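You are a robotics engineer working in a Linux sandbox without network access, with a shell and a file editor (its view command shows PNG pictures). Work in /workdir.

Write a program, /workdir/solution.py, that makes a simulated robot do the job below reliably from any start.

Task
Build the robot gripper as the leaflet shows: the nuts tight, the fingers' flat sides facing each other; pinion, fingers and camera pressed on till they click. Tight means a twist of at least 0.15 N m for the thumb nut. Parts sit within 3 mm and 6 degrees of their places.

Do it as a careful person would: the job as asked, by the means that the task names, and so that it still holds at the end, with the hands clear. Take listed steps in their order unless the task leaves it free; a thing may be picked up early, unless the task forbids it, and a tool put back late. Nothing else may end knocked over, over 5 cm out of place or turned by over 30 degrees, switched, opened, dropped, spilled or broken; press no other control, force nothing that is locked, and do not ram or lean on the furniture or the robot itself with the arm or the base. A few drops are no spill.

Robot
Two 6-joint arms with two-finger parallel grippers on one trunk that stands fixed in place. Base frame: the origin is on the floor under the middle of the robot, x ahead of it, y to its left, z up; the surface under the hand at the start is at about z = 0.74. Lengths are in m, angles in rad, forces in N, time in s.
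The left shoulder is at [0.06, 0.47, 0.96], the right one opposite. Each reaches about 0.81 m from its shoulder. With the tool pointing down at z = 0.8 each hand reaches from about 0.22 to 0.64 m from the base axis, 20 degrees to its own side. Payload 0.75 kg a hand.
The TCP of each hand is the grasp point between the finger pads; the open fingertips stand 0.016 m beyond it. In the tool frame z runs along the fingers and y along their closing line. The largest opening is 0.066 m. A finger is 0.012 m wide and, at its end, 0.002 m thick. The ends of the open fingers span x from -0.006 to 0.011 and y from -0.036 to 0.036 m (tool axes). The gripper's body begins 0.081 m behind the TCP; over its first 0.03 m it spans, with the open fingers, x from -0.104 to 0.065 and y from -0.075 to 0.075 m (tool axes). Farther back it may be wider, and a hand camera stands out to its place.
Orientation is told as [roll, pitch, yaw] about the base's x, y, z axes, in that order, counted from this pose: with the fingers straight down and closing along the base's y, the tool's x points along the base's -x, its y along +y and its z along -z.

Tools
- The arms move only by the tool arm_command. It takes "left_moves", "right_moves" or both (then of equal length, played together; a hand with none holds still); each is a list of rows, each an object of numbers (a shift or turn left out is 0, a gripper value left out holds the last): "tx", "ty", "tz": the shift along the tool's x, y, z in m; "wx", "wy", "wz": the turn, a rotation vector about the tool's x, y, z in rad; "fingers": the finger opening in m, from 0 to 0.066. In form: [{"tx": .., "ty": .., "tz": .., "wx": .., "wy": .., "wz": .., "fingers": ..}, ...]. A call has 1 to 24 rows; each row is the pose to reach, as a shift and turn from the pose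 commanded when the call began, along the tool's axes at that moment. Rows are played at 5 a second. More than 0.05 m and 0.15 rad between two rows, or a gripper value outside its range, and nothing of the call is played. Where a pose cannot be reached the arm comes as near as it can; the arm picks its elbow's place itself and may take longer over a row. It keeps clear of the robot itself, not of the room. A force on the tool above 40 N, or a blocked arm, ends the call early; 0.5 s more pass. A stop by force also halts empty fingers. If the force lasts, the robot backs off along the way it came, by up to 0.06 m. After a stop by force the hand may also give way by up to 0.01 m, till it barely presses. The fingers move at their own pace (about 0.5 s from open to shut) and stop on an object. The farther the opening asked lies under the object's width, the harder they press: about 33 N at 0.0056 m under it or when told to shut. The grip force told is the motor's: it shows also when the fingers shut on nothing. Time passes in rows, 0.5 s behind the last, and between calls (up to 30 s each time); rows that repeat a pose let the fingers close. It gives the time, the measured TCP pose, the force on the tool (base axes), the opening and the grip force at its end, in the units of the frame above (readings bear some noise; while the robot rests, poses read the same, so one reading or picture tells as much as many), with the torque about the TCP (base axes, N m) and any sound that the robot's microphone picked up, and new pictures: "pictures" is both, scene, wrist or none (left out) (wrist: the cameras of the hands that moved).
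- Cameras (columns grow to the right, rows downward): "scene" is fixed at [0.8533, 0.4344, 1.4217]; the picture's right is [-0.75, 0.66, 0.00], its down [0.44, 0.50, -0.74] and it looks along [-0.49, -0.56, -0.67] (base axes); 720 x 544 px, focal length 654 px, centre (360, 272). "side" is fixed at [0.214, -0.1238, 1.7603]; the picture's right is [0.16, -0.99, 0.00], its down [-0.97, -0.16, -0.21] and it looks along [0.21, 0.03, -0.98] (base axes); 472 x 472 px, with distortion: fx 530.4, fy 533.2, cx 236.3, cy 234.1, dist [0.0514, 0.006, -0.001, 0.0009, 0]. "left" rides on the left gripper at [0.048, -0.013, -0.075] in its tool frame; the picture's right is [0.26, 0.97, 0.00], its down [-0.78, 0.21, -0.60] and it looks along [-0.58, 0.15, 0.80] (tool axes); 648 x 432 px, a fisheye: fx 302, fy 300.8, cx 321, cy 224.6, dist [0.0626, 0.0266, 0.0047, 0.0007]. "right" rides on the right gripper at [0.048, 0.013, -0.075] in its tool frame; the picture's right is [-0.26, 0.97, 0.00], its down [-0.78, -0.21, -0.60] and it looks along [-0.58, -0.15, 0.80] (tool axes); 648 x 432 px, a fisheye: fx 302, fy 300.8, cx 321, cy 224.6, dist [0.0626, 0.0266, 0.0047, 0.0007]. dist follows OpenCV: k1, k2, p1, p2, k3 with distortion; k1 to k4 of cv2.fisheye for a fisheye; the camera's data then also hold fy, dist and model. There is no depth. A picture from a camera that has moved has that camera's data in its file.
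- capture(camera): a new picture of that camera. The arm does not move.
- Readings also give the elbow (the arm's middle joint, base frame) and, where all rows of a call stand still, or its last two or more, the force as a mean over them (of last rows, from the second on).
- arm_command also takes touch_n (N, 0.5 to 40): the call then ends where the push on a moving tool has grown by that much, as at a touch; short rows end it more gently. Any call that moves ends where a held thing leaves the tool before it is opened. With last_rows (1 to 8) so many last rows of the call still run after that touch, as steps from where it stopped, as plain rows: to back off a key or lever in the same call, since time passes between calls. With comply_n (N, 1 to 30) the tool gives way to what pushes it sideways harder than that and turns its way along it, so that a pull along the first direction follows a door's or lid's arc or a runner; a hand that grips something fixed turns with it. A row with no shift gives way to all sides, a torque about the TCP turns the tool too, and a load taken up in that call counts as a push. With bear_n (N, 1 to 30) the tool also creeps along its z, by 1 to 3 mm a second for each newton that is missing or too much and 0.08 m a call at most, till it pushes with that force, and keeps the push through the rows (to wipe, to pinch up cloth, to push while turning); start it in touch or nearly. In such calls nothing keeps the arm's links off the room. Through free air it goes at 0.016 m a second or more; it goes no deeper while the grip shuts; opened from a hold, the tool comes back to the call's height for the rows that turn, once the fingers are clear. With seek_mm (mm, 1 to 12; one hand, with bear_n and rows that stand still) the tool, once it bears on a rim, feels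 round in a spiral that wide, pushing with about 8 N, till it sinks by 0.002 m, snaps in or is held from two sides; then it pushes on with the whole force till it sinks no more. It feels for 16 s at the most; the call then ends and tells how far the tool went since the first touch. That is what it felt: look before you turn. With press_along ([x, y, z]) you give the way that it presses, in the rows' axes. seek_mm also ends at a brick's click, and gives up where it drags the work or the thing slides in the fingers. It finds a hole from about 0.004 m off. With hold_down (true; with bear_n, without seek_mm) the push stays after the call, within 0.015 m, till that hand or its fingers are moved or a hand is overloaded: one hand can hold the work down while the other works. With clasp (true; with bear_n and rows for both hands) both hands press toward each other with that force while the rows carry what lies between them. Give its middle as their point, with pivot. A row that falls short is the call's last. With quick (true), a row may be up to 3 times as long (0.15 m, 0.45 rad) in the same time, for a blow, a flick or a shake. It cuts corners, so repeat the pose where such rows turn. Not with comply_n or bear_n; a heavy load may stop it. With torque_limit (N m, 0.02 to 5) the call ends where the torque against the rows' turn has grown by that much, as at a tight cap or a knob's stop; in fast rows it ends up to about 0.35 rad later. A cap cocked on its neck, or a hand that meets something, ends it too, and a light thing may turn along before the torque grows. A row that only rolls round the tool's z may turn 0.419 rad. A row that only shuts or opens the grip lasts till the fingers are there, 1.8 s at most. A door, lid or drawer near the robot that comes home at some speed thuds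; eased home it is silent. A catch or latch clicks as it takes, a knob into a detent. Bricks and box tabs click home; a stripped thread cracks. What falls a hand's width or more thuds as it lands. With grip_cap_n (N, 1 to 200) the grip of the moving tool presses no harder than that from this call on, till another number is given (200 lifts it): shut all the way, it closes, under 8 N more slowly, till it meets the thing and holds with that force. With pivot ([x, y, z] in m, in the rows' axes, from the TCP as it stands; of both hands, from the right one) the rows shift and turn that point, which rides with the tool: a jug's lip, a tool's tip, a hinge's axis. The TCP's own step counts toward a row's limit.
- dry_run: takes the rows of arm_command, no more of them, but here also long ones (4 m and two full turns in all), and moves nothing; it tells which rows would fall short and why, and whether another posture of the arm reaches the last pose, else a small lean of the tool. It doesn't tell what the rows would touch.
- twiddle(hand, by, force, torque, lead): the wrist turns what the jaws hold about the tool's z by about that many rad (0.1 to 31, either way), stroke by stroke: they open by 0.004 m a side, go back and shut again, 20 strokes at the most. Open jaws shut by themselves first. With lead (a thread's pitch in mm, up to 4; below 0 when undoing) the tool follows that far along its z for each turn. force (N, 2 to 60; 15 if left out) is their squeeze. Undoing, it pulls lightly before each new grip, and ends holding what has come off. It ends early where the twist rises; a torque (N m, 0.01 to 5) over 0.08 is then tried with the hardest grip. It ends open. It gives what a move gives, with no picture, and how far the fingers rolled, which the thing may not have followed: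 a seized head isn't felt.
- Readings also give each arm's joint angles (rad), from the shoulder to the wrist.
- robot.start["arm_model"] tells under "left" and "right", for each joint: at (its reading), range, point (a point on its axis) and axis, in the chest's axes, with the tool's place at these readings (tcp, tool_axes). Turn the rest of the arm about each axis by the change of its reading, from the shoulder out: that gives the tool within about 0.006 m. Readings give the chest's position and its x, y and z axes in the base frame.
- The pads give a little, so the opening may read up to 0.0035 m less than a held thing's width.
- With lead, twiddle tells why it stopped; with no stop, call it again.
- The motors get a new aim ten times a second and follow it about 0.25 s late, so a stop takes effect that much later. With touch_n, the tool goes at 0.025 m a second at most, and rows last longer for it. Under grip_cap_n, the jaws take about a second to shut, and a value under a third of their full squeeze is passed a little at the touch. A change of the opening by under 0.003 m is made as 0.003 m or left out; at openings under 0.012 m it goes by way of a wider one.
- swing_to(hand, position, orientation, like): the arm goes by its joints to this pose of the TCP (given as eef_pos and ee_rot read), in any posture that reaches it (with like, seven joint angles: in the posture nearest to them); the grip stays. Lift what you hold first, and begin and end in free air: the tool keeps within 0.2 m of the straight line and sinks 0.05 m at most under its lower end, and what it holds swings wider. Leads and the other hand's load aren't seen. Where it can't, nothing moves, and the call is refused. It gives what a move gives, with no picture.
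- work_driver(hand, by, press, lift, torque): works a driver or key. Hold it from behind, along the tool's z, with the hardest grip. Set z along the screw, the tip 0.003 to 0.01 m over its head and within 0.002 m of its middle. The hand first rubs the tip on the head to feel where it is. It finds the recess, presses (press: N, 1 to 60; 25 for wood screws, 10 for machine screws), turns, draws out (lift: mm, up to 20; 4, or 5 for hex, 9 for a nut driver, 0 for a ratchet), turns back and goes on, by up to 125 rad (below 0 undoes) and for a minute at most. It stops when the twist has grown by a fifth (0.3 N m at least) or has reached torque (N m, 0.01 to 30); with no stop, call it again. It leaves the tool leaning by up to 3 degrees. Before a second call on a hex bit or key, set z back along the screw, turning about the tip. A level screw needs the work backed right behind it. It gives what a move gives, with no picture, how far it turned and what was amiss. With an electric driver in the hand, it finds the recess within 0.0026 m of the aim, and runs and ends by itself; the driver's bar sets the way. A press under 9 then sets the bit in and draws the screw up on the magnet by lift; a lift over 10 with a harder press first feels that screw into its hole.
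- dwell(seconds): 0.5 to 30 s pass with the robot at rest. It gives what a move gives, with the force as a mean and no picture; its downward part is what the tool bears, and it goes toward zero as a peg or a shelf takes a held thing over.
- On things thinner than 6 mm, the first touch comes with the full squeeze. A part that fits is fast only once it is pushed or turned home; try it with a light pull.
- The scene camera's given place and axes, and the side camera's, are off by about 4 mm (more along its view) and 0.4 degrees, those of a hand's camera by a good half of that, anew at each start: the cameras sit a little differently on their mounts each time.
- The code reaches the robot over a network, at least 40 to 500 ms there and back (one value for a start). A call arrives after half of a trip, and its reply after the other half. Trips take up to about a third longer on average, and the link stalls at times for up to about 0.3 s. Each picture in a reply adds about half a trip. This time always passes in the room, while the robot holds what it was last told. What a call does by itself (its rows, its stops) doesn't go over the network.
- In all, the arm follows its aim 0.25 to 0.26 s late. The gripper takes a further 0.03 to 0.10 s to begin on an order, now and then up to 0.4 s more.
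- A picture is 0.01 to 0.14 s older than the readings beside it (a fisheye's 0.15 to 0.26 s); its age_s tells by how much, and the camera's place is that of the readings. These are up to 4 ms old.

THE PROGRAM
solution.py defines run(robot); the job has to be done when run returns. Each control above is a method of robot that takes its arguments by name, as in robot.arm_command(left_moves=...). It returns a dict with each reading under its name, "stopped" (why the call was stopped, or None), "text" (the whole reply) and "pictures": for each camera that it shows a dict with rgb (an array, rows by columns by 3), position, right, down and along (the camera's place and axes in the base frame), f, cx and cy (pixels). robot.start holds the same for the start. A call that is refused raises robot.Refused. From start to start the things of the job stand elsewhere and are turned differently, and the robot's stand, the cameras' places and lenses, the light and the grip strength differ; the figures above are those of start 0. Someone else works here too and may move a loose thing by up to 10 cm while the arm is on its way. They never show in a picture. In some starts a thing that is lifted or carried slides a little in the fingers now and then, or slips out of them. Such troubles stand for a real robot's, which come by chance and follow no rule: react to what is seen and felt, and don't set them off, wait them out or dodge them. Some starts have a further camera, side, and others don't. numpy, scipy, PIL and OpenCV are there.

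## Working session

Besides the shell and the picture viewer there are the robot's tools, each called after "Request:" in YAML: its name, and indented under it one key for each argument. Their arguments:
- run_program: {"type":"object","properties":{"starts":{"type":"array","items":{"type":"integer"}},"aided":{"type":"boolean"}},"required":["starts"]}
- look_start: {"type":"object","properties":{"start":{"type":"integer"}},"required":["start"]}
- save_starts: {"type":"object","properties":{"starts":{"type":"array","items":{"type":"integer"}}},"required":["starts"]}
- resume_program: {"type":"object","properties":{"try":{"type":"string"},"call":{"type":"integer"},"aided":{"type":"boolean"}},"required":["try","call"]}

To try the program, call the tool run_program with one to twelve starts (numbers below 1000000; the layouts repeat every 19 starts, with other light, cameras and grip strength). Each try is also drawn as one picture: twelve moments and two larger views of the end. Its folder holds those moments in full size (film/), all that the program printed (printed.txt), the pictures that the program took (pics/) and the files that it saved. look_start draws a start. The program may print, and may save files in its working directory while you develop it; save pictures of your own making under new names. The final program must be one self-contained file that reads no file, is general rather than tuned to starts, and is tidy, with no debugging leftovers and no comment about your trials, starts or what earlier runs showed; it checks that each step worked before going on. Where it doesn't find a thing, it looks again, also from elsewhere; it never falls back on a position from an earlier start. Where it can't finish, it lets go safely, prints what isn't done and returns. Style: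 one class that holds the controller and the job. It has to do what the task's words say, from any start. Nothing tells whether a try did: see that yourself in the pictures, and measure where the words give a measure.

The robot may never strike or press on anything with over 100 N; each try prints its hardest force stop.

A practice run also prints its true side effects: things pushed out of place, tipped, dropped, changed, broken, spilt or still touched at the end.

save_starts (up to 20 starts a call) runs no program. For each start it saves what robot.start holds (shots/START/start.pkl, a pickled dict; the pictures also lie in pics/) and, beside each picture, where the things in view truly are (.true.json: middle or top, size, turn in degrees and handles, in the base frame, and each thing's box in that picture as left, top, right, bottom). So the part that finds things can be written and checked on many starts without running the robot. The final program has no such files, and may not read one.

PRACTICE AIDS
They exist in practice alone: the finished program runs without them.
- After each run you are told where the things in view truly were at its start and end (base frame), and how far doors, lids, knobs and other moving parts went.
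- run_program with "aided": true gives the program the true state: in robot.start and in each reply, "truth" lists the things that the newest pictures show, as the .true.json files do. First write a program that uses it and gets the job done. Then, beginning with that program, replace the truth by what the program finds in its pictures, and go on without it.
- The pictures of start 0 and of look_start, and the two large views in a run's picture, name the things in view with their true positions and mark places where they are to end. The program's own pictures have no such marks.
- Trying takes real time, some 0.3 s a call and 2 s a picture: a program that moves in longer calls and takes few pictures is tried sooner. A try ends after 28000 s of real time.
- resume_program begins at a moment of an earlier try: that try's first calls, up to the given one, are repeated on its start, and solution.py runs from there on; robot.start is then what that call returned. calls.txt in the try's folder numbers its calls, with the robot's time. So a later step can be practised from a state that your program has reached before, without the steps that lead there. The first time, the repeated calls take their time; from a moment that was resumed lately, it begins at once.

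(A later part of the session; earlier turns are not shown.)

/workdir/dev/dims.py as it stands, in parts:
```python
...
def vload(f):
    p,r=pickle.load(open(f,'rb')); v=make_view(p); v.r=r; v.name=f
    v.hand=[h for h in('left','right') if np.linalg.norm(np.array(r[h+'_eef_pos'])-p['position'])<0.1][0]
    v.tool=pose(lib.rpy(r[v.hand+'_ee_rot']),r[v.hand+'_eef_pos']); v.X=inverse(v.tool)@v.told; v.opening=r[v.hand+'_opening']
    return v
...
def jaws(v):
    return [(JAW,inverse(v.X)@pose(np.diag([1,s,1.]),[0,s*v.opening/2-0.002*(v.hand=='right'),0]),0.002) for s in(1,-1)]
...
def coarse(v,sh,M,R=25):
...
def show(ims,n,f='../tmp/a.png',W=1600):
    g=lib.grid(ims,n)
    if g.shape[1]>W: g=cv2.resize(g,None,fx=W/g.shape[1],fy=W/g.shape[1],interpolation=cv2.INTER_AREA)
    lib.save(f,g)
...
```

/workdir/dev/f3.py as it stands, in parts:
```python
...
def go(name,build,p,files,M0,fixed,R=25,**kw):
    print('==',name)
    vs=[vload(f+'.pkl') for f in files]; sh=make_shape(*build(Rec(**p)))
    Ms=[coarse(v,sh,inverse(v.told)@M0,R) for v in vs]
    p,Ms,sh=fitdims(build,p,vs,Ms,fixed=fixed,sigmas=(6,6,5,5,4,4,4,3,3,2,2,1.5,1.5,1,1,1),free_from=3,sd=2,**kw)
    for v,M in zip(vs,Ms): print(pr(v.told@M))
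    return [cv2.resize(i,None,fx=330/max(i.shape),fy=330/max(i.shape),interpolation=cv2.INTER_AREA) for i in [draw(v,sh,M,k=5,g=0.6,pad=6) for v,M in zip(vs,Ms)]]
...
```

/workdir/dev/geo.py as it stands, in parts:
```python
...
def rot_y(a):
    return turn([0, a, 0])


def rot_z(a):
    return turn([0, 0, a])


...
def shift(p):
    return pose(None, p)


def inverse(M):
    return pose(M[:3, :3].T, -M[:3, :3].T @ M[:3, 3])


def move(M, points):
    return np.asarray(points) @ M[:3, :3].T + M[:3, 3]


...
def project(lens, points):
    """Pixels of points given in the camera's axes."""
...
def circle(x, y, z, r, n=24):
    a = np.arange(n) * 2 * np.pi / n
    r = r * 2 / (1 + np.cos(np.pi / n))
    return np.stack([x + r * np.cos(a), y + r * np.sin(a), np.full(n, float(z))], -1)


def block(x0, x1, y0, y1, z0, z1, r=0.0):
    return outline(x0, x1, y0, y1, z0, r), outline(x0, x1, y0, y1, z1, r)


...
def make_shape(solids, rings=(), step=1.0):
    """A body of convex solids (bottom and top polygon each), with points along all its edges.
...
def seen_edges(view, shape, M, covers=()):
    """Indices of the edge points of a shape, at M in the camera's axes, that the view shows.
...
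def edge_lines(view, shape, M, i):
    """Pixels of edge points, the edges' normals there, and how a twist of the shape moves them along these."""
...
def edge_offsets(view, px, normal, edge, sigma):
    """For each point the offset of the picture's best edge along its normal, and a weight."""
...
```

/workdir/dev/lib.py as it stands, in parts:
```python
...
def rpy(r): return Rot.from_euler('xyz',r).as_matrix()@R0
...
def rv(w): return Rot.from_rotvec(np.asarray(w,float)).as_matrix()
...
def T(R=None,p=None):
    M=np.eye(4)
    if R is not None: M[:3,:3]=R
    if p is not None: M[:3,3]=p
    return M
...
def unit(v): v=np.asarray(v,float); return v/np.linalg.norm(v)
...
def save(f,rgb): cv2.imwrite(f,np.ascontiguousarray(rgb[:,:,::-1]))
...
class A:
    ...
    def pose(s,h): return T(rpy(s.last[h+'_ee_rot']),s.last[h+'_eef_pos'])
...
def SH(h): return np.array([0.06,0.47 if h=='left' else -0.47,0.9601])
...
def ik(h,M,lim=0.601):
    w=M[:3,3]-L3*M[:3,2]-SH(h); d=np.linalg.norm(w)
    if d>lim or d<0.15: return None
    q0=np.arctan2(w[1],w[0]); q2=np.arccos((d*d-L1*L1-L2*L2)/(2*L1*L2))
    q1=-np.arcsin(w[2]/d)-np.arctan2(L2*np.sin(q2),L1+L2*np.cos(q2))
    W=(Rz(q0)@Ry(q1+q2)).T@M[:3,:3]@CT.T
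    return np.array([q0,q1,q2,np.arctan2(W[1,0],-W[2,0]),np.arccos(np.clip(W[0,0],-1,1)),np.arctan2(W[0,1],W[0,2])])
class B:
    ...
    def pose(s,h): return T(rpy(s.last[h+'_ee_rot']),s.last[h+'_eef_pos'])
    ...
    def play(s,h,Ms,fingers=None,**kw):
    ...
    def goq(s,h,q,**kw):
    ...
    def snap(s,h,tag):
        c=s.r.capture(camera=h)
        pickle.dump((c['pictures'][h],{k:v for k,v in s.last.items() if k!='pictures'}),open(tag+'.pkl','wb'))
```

View /workdir/tmp/a.png

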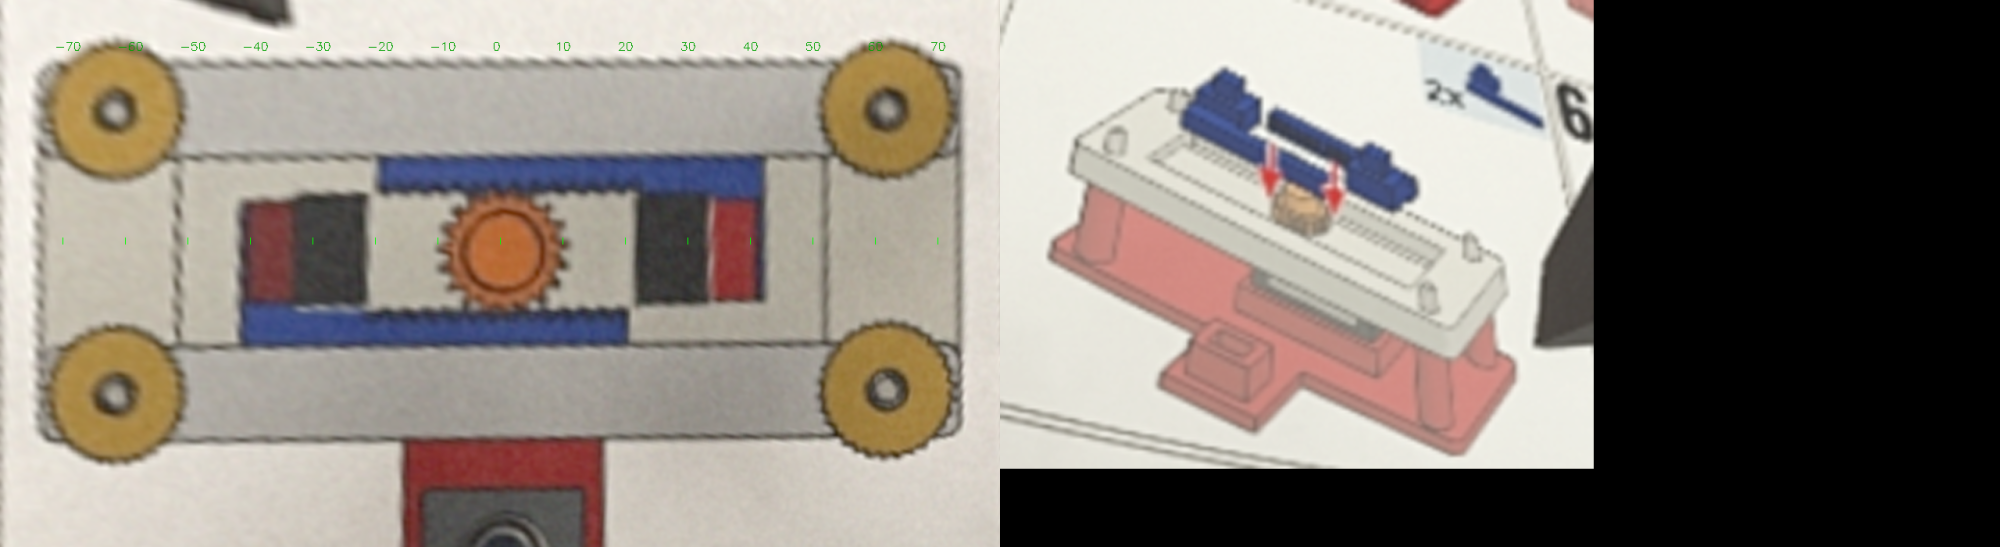

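Request:
run_program:
  starts: [8,11,12]
  aided: true

```text
start 8: the program ran to its end; ended at 96 s after 44 calls; force stops 0; side effects: none; picture: runs/008_start8/film.png
truly, at the start (base frame, m): servo middle [0.418, 0.178, 0.776], turned -108.0 degrees; rack track middle [0.353, 0.242, 0.758], turned 87.0 degrees; rack middle [0.316, -0.068, 0.763], turned -39.0 degrees; keeper strip middle [0.506, 0.115, 0.764], turned -90.0 degrees; fingertip pad middle [0.482, -0.258, 0.761], turned 41.0 degrees; rack middle [0.508, -0.361, 0.763], turned -163.0 degrees; keeper strip middle [0.552, 0.115, 0.764], turned -90.0 degrees; fingertip pad middle [0.604, -0.446, 0.749], turned 103.0 degrees; pinion middle [0.404, 0.016, 0.758], turned -102.0 degrees; finger middle [0.433, -0.255, 0.782], turned -90.0 degrees; finger middle [0.433, -0.31, 0.782], turned -90.0 degrees; thumb nut middle [0.356, -0.192, 0.758], turned 46.0 degrees; thumb nut middle [0.532, -0.055, 0.758], turned -99.0 degrees; thumb nut middle [0.536, -0.104, 0.758], turned 51.0 degrees; thumb nut middle [0.388, -0.361, 0.758], turned 80.0 degrees; wrist camera middle [0.466, 0.301, 0.751], turned 32.0 degrees
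truly, at the end (base frame, m): servo middle [0.418, 0.178, 0.776], turned -108.0 degrees; rack track middle [0.353, 0.242, 0.758], turned 87.0 degrees; rack middle [0.316, -0.068, 0.763], turned -39.0 degrees; keeper strip middle [0.506, 0.115, 0.764], turned -90.0 degrees; fingertip pad middle [0.482, -0.258, 0.761], turned 41.0 degrees; rack middle [0.508, -0.361, 0.763], turned -163.0 degrees; keeper strip middle [0.552, 0.115, 0.764], turned -90.0 degrees; fingertip pad middle [0.604, -0.446, 0.749], turned 103.0 degrees; pinion middle [0.404, 0.016, 0.758], turned -102.0 degrees; finger middle [0.433, -0.255, 0.782], turned -90.0 degrees; finger middle [0.433, -0.31, 0.782], turned -90.0 degrees; thumb nut middle [0.356, -0.192, 0.758], turned 46.0 degrees; thumb nut middle [0.532, -0.055, 0.758], turned -99.0 degrees; thumb nut middle [0.536, -0.104, 0.758], turned 51.0 degrees; thumb nut middle [0.388, -0.361, 0.758], turned 80.0 degrees; wrist camera middle [0.466, 0.301, 0.751], turned 32.0 degrees

start 11: the program ran to its end; ended at 96 s after 48 calls; force stops 0; side effects: none; picture: runs/008_start11/film.png
truly, at the start (base frame, m): servo middle [0.373, 0.054, 0.776], turned 89.0 degrees; rack track middle [0.331, 0.192, 0.758], turned -100.0 degrees; rack middle [0.321, -0.012, 0.763], turned 166.0 degrees; keeper strip middle [0.506, 0.315, 0.764], turned -90.0 degrees; fingertip pad middle [0.324, 0.069, 0.761], turned 119.0 degrees; rack middle [0.347, -0.235, 0.763], turned -156.0 degrees; keeper strip middle [0.552, 0.315, 0.764], turned -90.0 degrees; fingertip pad middle [0.372, -0.077, 0.761], turned 166.0 degrees; pinion middle [0.558, 0.479, 0.748], turned -78.0 degrees; finger middle [0.433, -0.055, 0.782],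 turned -90.0 degrees; finger middle [0.433, -0.11, 0.782], turned -90.0 degrees; thumb nut middle [0.489, -0.004, 0.758], turned -155.0 degrees; thumb nut middle [0.523, -0.275, 0.75], turned 3.0 degrees; thumb nut middle [0.307, -0.151, 0.758], turned -161.0 degrees; thumb nut middle [0.474, -0.147, 0.758], turned -164.0 degrees; wrist camera middle [0.458, 0.293, 0.771], turned -42.0 degrees
truly, at the end (base frame, m): servo middle [0.373, 0.054, 0.776], turned 89.0 degrees; rack track middle [0.331, 0.192, 0.758], turned -100.0 degrees; rack middle [0.321, -0.012, 0.763], turned 166.0 degrees; keeper strip middle [0.506, 0.315, 0.764], turned -90.0 degrees; fingertip pad middle [0.324, 0.069, 0.761], turned 119.0 degrees; rack middle [0.347, -0.235, 0.763], turned -156.0 degrees; keeper strip middle [0.552, 0.315, 0.764], turned -90.0 degrees; fingertip pad middle [0.372, -0.077, 0.761], turned 166.0 degrees; pinion middle [0.558, 0.479, 0.748], turned -78.0 degrees; finger middle [0.433, -0.055, 0.782], turned -90.0 degrees; finger middle [0.433, -0.11, 0.782], turned -90.0 degrees; thumb nut middle [0.489, -0.004, 0.758], turned -155.0 degrees; thumb nut middle [0.523, -0.275, 0.75], turned 3.0 degrees; thumb nut middle [0.307, -0.151, 0.758], turned -161.0 degrees; thumb nut middle [0.474, -0.147, 0.758], turned -164.0 degrees; wrist camera middle [0.458, 0.293, 0.771], turned -42.0 degrees

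start 12: the program ran to its end; ended at 95 s after 44 calls; force stops 0; side effects: none; picture: runs/008_start12/film.png
truly, at the start (base frame, m): servo middle [0.32, 0.038, 0.776], turned -15.0 degrees; rack track middle [0.376, 0.191, 0.758], turned -49.0 degrees; rack middle [0.531, 0.018, 0.763], turned 60.0 degrees; keeper strip middle [0.506, 0.215, 0.764], turned -90.0 degrees; fingertip pad middle [0.307, -0.347, 0.761], turned 13.0 degrees; rack middle [0.298, -0.093, 0.763], turned 89.0 degrees; keeper strip middle [0.552, 0.215, 0.764], turned -90.0 degrees; fingertip pad middle [0.472, -0.111, 0.761], turned -56.0 degrees; pinion middle [0.6, 0.104, 0.748], turned 124.0 degrees; finger middle [0.433, -0.155, 0.782], turned -90.0 degrees; finger middle [0.433, -0.21, 0.782], turned -90.0 degrees; thumb nut middle [0.46, -0.337, 0.758], turned 35.0 degrees; thumb nut middle [0.548, -0.229, 0.758], turned -22.0 degrees; thumb nut middle [0.383, -0.123, 0.758], turned -115.0 degrees; thumb nut middle [0.62, -0.337, 0.748], turned 36.0 degrees; wrist camera middle [0.531, 0.322, 0.771], turned 163.0 degrees
truly, at the end (base frame, m): servo middle [0.32, 0.038, 0.776], turned -15.0 degrees; rack track middle [0.376, 0.191, 0.758], turned -49.0 degrees; rack middle [0.531, 0.018, 0.763], turned 60.0 degrees; keeper strip middle [0.506, 0.215, 0.764], turned -90.0 degrees; fingertip pad middle [0.307, -0.347, 0.761], turned 13.0 degrees; rack middle [0.298, -0.093, 0.763], turned 89.0 degrees; keeper strip middle [0.552, 0.215, 0.764], turned -90.0 degrees; fingertip pad middle [0.472, -0.111, 0.761], turned -56.0 degrees; pinion middle [0.6, 0.104, 0.748], turned 124.0 degrees; finger middle [0.433, -0.155, 0.782], turned -90.0 degrees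; finger middle [0.433, -0.21, 0.782], turned -90.0 degrees; thumb nut middle [0.46, -0.337, 0.758], turned 35.0 degrees; thumb nut middle [0.548, -0.229, 0.758], turned -22.0 degrees; thumb nut middle [0.383, -0.123, 0.758], turned -115.0 degrees; thumb nut middle [0.62, -0.337, 0.748], turned 36.0 degrees; wrist camera middle [0.531, 0.322, 0.771], turned 163.0 degrees
```

```bash
cd /workdir/dev; python3 -c "
from dims import *
import glob
fs=sorted(glob.glob('../runs/008_*/*.pkl'));print([f[12:-4] for f in fs])
P={'8/pad':[0.604,-0.446,0.749],'8/cam':[0.466,0.301,0.751],'11/pin':[0.558,0.479,0.748],'11/nut':[0.523,-0.275,0.75],'12/pin':[0.6,0.104,0.748],'12/nut':[0.62,-0.337,0.748]}
ims=[]
for f in fs:
    v=vload(f); p=[P[k] for k in P if 'start'+k in f][0]; u=project(v.lens,move(inverse(v.told),p)).astype(int)
    ims.append(lib.up(v.rgb[max(0,u[1]-62):u[1]+62,u[0]-62:u[0]+62][::-1,::-1],2.2,0.65))
show(ims,7,W=1900)
"
```

```text
['start11/nut90_0', 'start11/nut90_1', 'start11/nut90_2', 'start11/nut90_3', 'start11/nut90_4', 'start11/pinion102_0', 'start11/pinion102_1', 'start11/pinion102_2', 'start11/pinion102_3', 'start11/pinion102_4', 'start12/nut180_1', 'start12/nut180_2', 'start12/nut180_3', 'start12/nut180_4', 'start12/pinion102_0', 'start12/pinion102_1', 'start12/pinion102_2', 'start12/pinion102_3', 'start12/pinion102_4', 'start8/camera90_0', 'start8/camera90_1', 'start8/camera90_2', 'start8/camera90_3', 'start8/camera90_4', 'start8/pad90_1', 'start8/pad90_2', 'start8/pad90_3', 'start8/pad90_4']
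```

View /workdir/tmp/a.png

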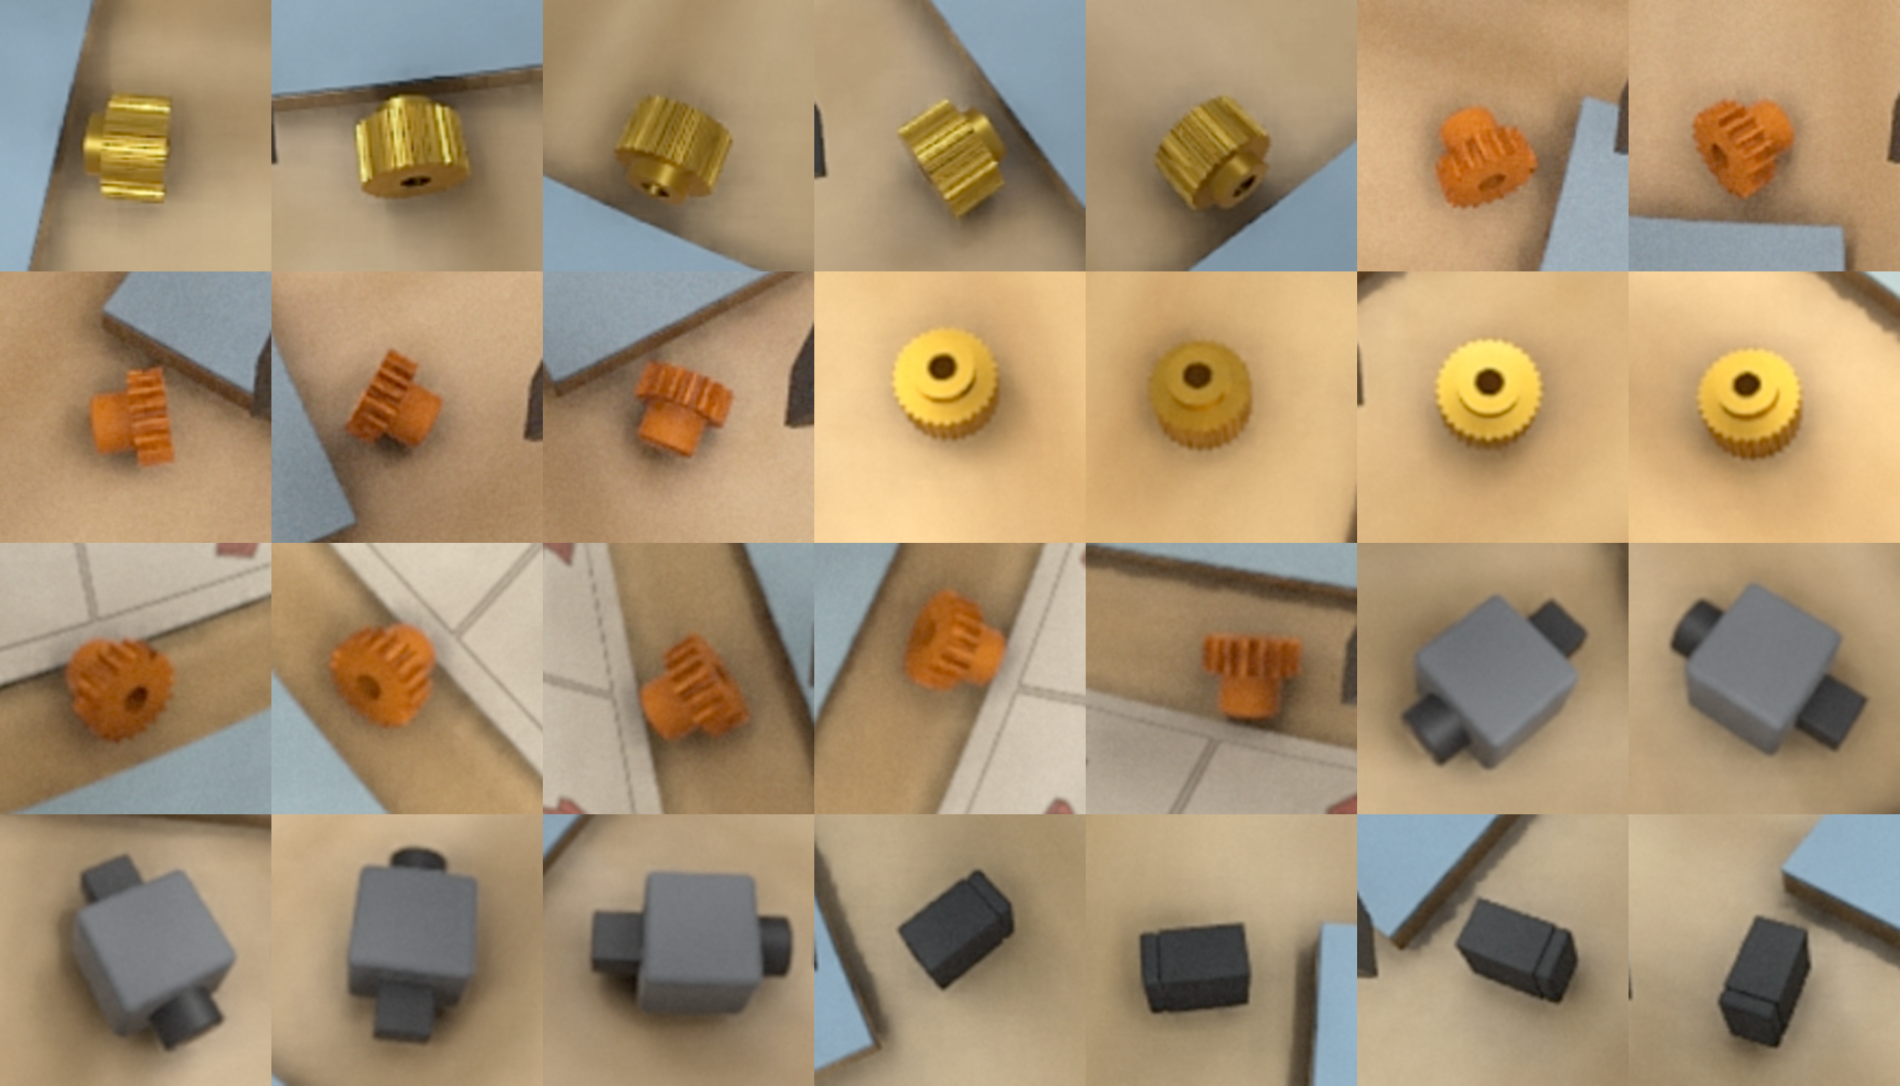

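```bash
cd /workdir
cat > solution.py <<'EOF'
import sys; sys.path.insert(0,'/workdir/dev')
from lib import *
def run(robot):
    a=B(robot); rng=np.random.default_rng(0)
    f=[t['centre'] for t in robot.start['truth'] if t['name']=='finger']; f=max(f,key=lambda c:c[1])
    Bp=np.array([f[0]+0.03,f[1]+0.15,0.75]); np.save('B.npy',Bp)
    for h in ('right','left'):
        a.go(h,[0.33,0.35*(1 if h=='left' else -1),1.0],rpy([0,0,0]))
    for h in ('right','left'):
        sg=1 if h=='left' else -1
        a.go(h,[Bp[0]-0.1,0.3*sg,0.90],rpy([0,0,0]))
        for o in (0.05,0.035,0.02,0.066):
            a.play(h,[a.cmd[h]]*3,fingers=o); a.snap(h,f'{h}_open{int(o*1000)}')
        k=0
        while k<30:
            out=unit((Bp-SH(h))*[1,1,0]); az=np.arctan2(out[1],out[0])
            R=rv(np.r_[rng.uniform(-.5,.5,2),0])@rpy([0,0,az+rng.uniform(-2.2,2.2)])
            d=unit(R@[rng.uniform(-.55,-.1),rng.uniform(-.25,.25),0.92])
            p=Bp+[0,0,0.02]-d*rng.uniform(0.18,0.27)-R@[0.048,-0.013*sg,-0.075]
            if p[2]<0.86 or ik(h,T(R,p),0.597) is None or (p+R@[-0.104,0,-0.08])[0]>Bp[0]+0.17 or abs(ik(h,T(R,p))[5])>2.8: continue
            for j in range(2):
                a.go(h,p+[0,0,0.03],R) if j==0 else a.goq(h,ik(h,T(R,p))+rng.choice([-1,1],6)*[.04,.03,.04,.08,.08,.1])
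                a.go(h,p,R); a.snap(h,f'{h}{k:02d}'); k+=1
        a.go(h,[0.33,0.35*sg,1.0],rpy([0,0,0]))
EOF
cd dev; cat > f4.py <<'EOF'
from f3 import *
import glob
def pinion(p): return [rod(0,0,p.R,0,p.h),rod(0,0,p.r,p.h,p.H)],[(circle(0,0,0,p.hr),-1)]
def nut(p): return [rod(0,0,p.R,p.h,p.H),rod(0,0,p.cr,0,p.h)],[(circle(0,0,p.H,p.r),1),(circle(0,0,0,p.r),-1)]
def cam(p): return [block(-p.W,p.W,-p.L,p.L,p.f,p.H,p.r),block(-p.fw,p.fw,-p.fl,p.fl,0,p.f),rod(0,0,p.lr,p.H,p.S)],[(circle(0,0,p.S,p.gr),1)]
def pad(p): return [block(-p.W,p.W,-p.L,p.L,0,p.H)],[]
def lay(build,p,f,c,tilt,spins=(0,)):
    vs=[vload(x+'.pkl') for x in f]; sh=make_shape(*build(Rec(**p))); best=(0,)
    for sp in spins:
      for yaw in np.arange(0,6.28,0.15):
        M=pose(rot_z(yaw)@rot_y(np.radians(tilt))@rot_z(sp),c)@shift(-sh.middle); s=0
        for v in vs[:3]:
            N=coarse(v,sh,inverse(v.told)@M,14); i=seen_edges(v,sh,N,jaws(v)); px,n,J=edge_lines(v,sh,N,i); o,w=edge_offsets(v,px,n,sh.edge[i],1.5); s+=(w*np.exp(-o*o/4)).mean()
        if s>best[0]: best=(s,M)
    return best[1]
G=lambda s:[x[:-4] for x in sorted(glob.glob('../runs/008_start'+s+'*.pkl'))]
ims=[]
for n,b,p,f,c,t,fx,sp in (('nut',nut,dict(R=11,h=4,H=16,cr=6,r=3),G('11/nut'),[0.523,-0.275,0.75],90,('H',),(0,)),('pinion',pinion,dict(R=10.5,h=8,r=6,H=16,hr=3),G('11/pin'),[0.558,0.479,0.748],102,('H',),(0,)),
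  ('cam',cam,dict(W=11,L=13,H=35,f=12,r=1.5,lr=7,S=43,gr=4.7,fw=4,fl=6),G('8/cam'),[0.466,0.301,0.751],90,('S',),(0,)),('pad',pad,dict(W=6,L=9,H=22),G('8/pad'),[0.604,-0.446,0.749],90,('H',),(1.57,))):
    ims+=go(n,b,p,f,lay(b,p,f,c,t,sp),fx,R=18)[:3]
show(ims,6,W=1600)
EOF
(python3 f4.py | grep -v '^\[') > ../tmp/f4.txt 2>&1 &
```

```text
(no output)
```

Request:
run_program:
  starts: [0,4,10,7]
  aided: true

```text
start 0: the program ran to its end; ended at 239 s after 205 calls; force stops 0; side effects: none; picture: runs/009_start0/film.png
truly, at the start (base frame, m): servo middle [0.559, -0.009, 0.776], turned 127.0 degrees; rack track middle [0.348, 0.115, 0.758], turned -90.0 degrees; rack middle [0.328, -0.158, 0.763], turned 104.0 degrees; keeper strip middle [0.506, 0.115, 0.764], turned -90.0 degrees; fingertip pad middle [0.375, -0.343, 0.761], turned -147.0 degrees; rack middle [0.359, -0.423, 0.763], turned -11.0 degrees; keeper strip middle [0.552, 0.115, 0.764], turned -90.0 degrees; fingertip pad middle [0.294, -0.239, 0.761], turned -22.0 degrees; pinion middle [0.386, 0.238, 0.758], turned 90.0 degrees; finger middle [0.433, -0.255, 0.782], turned -90.0 degrees; finger middle [0.433, -0.31, 0.782], turned -90.0 degrees; thumb nut middle [0.538, -0.343, 0.758], turned -116.0 degrees; thumb nut middle [0.54, -0.073, 0.758], turned -53.0 degrees; thumb nut middle [0.478, -0.407, 0.758], turned 142.0 degrees; thumb nut middle [0.526, -0.242, 0.758], turned -81.0 degrees; wrist camera middle [0.476, 0.259, 0.771], turned 28.0 degrees
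truly, at the end (base frame, m): servo middle [0.559, -0.009, 0.776], turned 127.0 degrees; rack track middle [0.348, 0.115, 0.758], turned -90.0 degrees; rack middle [0.328, -0.158, 0.763], turned 104.0 degrees; keeper strip middle [0.506, 0.115, 0.764], turned -90.0 degrees; fingertip pad middle [0.375, -0.343, 0.761], turned -147.0 degrees; rack middle [0.359, -0.423, 0.763], turned -11.0 degrees; keeper strip middle [0.552, 0.115, 0.764], turned -90.0 degrees; fingertip pad middle [0.294, -0.239, 0.761], turned -22.0 degrees; pinion middle [0.386, 0.238, 0.758], turned 90.0 degrees; finger middle [0.433, -0.255, 0.782], turned -90.0 degrees; finger middle [0.433, -0.31, 0.782], turned -90.0 degrees; thumb nut middle [0.538, -0.343, 0.758], turned -116.0 degrees; thumb nut middle [0.54, -0.073, 0.758], turned -53.0 degrees; thumb nut middle [0.478, -0.407, 0.758], turned 142.0 degrees; thumb nut middle [0.526, -0.242, 0.758], turned -81.0 degrees; wrist camera middle [0.476, 0.259, 0.771], turned 28.0 degrees

start 4: the program ran to its end; ended at 226 s after 202 calls; force stops 0; side effects: none; picture: runs/009_start4/film.png
truly, at the start (base frame, m): servo middle [0.566, 0.211, 0.776], turned -162.0 degrees; rack track middle [0.39, 0.471, 0.757], turned 75.0 degrees; rack middle [0.373, -0.065, 0.763], turned 100.0 degrees; keeper strip middle [0.506, 0.315, 0.764], turned -90.0 degrees; fingertip pad middle [0.533, 0.075, 0.761], turned 82.0 degrees; rack middle [0.324, 0.08, 0.763], turned -128.0 degrees; keeper strip middle [0.552, 0.315, 0.764], turned -90.0 degrees; fingertip pad middle [0.324, -0.16, 0.761], turned -101.0 degrees; pinion middle [0.52, 0.422, 0.758], turned -47.0 degrees; finger middle [0.433, -0.055, 0.782], turned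 -90.0 degrees; finger middle [0.433, -0.11, 0.782], turned -90.0 degrees; thumb nut middle [0.416, 0.0, 0.758], turned 85.0 degrees; thumb nut middle [0.476, -0.197, 0.758], turned 18.0 degrees; thumb nut middle [0.47, -0.094, 0.758], turned -18.0 degrees; thumb nut middle [0.289, -0.09, 0.758], turned 172.0 degrees; wrist camera middle [0.413, 0.311, 0.771], turned 138.0 degrees
truly, at the end (base frame, m): servo middle [0.566, 0.211, 0.776], turned -162.0 degrees; rack track middle [0.39, 0.471, 0.757], turned 75.0 degrees; rack middle [0.373, -0.065, 0.763], turned 100.0 degrees; keeper strip middle [0.506, 0.315, 0.764], turned -90.0 degrees; fingertip pad middle [0.533, 0.075, 0.761], turned 82.0 degrees; rack middle [0.324, 0.08, 0.763], turned -128.0 degrees; keeper strip middle [0.552, 0.315, 0.764], turned -90.0 degrees; fingertip pad middle [0.324, -0.16, 0.761], turned -101.0 degrees; pinion middle [0.52, 0.422, 0.758], turned -47.0 degrees; finger middle [0.433, -0.055, 0.782], turned -90.0 degrees; finger middle [0.433, -0.11, 0.782], turned -90.0 degrees; thumb nut middle [0.416, 0.0, 0.758], turned 85.0 degrees; thumb nut middle [0.476, -0.197, 0.758], turned 18.0 degrees; thumb nut middle [0.47, -0.094, 0.758], turned -18.0 degrees; thumb nut middle [0.289, -0.09, 0.758], turned 172.0 degrees; wrist camera middle [0.413, 0.311, 0.771], turned 138.0 degrees
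UNREACH right [0.42120892 0.04092269 0.94997806] None

start 10: the program ran to its end; ended at 303 s after 202 calls; force stops 0; side effects: none; picture: runs/009_start10/film.png
truly, at the start (base frame, m): servo middle [0.378, 0.052, 0.776], turned 35.0 degrees; rack track middle [0.426, 0.402, 0.758], turned -102.0 degrees; rack middle [0.384, -0.179, 0.763], turned -19.0 degrees; keeper strip middle [0.556, 0.265, 0.764], turned -90.0 degrees; fingertip pad middle [0.405, -0.03, 0.761], turned -58.0 degrees; rack middle [0.397, -0.297, 0.763], turned -123.0 degrees; keeper strip middle [0.602, 0.265, 0.764], turned -90.0 degrees; fingertip pad middle [0.397, -0.062, 0.761], turned 84.0 degrees; pinion middle [0.376, 0.157, 0.758], turned -113.0 degrees; finger middle [0.483, -0.105, 0.782], turned -90.0 degrees; finger middle [0.483, -0.16, 0.782], turned -90.0 degrees; thumb nut middle [0.618, 0.012, 0.758], turned 161.0 degrees; thumb nut middle [0.426, -0.113, 0.758], turned -83.0 degrees; thumb nut middle [0.618, -0.166, 0.758], turned -13.0 degrees; thumb nut middle [0.622, -0.269, 0.758], turned 139.0 degrees; wrist camera middle [0.622, 0.142, 0.771], turned -139.0 degrees
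truly, at the end (base frame, m): servo middle [0.378, 0.052, 0.776], turned 35.0 degrees; rack track middle [0.426, 0.402, 0.758], turned -102.0 degrees; rack middle [0.384, -0.179, 0.763], turned -19.0 degrees; keeper strip middle [0.556, 0.265, 0.764], turned -90.0 degrees; fingertip pad middle [0.405, -0.03, 0.761], turned -58.0 degrees; rack middle [0.397, -0.297, 0.763], turned -123.0 degrees; keeper strip middle [0.602, 0.265, 0.764], turned -90.0 degrees; fingertip pad middle [0.397, -0.062, 0.761], turned 84.0 degrees; pinion middle [0.376, 0.157, 0.758], turned -113.0 degrees; finger middle [0.483, -0.105, 0.782], turned -90.0 degrees; finger middle [0.483, -0.16, 0.782], turned -90.0 degrees; thumb nut middle [0.618, 0.012, 0.758], turned 161.0 degrees; thumb nut middle [0.426, -0.113, 0.758], turned -83.0 degrees; thumb nut middle [0.618, -0.166, 0.758], turned -13.0 degrees; thumb nut middle [0.622, -0.269, 0.758], turned 139.0 degrees; wrist camera middle [0.622, 0.142, 0.771], turned -139.0 degrees
UNREACH right [0.4350853  0.0264339  0.96122663] None

start 7: the program ran to its end; ended at 263 s after 204 calls; force stops 0; side effects: none; picture: runs/009_start7/film.png
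truly, at the start (base frame, m): servo middle [0.31, -0.126, 0.776], turned -43.0 degrees; rack track middle [0.298, 0.065, 0.758], turned -90.0 degrees; rack middle [0.418, -0.506, 0.757], turned 125.0 degrees; keeper strip middle [0.456, 0.065, 0.764], turned -90.0 degrees; fingertip pad middle [0.258, -0.329, 0.761], turned 156.0 degrees; rack middle [0.559, -0.446, 0.754], turned -46.0 degrees; keeper strip middle [0.502, 0.065, 0.764], turned -90.0 degrees; fingertip pad middle [0.295, -0.396, 0.761], turned -94.0 degrees; pinion middle [0.471, -0.058, 0.758], turned -67.0 degrees; finger middle [0.383, -0.305, 0.782], turned -90.0 degrees; finger middle [0.383, -0.36, 0.782], turned -90.0 degrees; thumb nut middle [0.344, -0.399, 0.758], turned -9.0 degrees; thumb nut middle [0.508, -0.191, 0.758], turned -15.0 degrees; thumb nut middle [0.475, -0.116, 0.758], turned 40.0 degrees; thumb nut middle [0.303, -0.197, 0.758], turned -84.0 degrees; wrist camera middle [0.306, 0.191, 0.771], turned 28.0 degrees
truly, at the end (base frame, m): servo middle [0.31, -0.126, 0.776], turned -43.0 degrees; rack track middle [0.298, 0.065, 0.758], turned -90.0 degrees; rack middle [0.418, -0.506, 0.757], turned 125.0 degrees; keeper strip middle [0.456, 0.065, 0.764], turned -90.0 degrees; fingertip pad middle [0.258, -0.329, 0.761], turned 156.0 degrees; rack middle [0.559, -0.446, 0.754], turned -46.0 degrees; keeper strip middle [0.502, 0.065, 0.764], turned -90.0 degrees; fingertip pad middle [0.295, -0.396, 0.761], turned -94.0 degrees; pinion middle [0.471, -0.058, 0.758], turned -67.0 degrees; finger middle [0.383, -0.305, 0.782], turned -90.0 degrees; finger middle [0.383, -0.36, 0.782], turned -90.0 degrees; thumb nut middle [0.344, -0.399, 0.758], turned -9.0 degrees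; thumb nut middle [0.508, -0.191, 0.758], turned -15.0 degrees; thumb nut middle [0.475, -0.116, 0.758], turned 40.0 degrees; thumb nut middle [0.303, -0.197, 0.758], turned -84.0 degrees; wrist camera middle [0.306, 0.191, 0.771], turned 28.0 degrees
```

```bash
cat /workdir/tmp/f4.txt; cd /workdir; cat runs/009*/printed.txt | head
```

```text
== nut
rms [0.46 0.24 0.31 0.43 0.32]
R=10.68(0.06), h=3.98(0.06), cr=6.43(0.09), r=3.10(0.11)
== pinion
rms [0.3  0.34 0.29 0.29 0.5 ]
R=10.61(0.07), h=7.21(0.07), r=6.50(0.08), hr=3.14(0.13)
== cam
rms [0.42 0.38 0.42 0.38 0.45]
W=13.08(0.36), L=12.91(0.08), H=34.15(0.07), f=11.29(0.07), r=3.19(0.51), lr=6.71(0.07), gr=1.22(0.27), fw=4.54(0.25), fl=5.75(0.06)
== pad
rms [0.3  0.18 0.24 0.22]
W=5.95(0.05), L=9.08(0.29)
UNREACH right [0.4350853  0.0264339  0.96122663] None
UNREACH right [0.42120892 0.04092269 0.94997806] None
```

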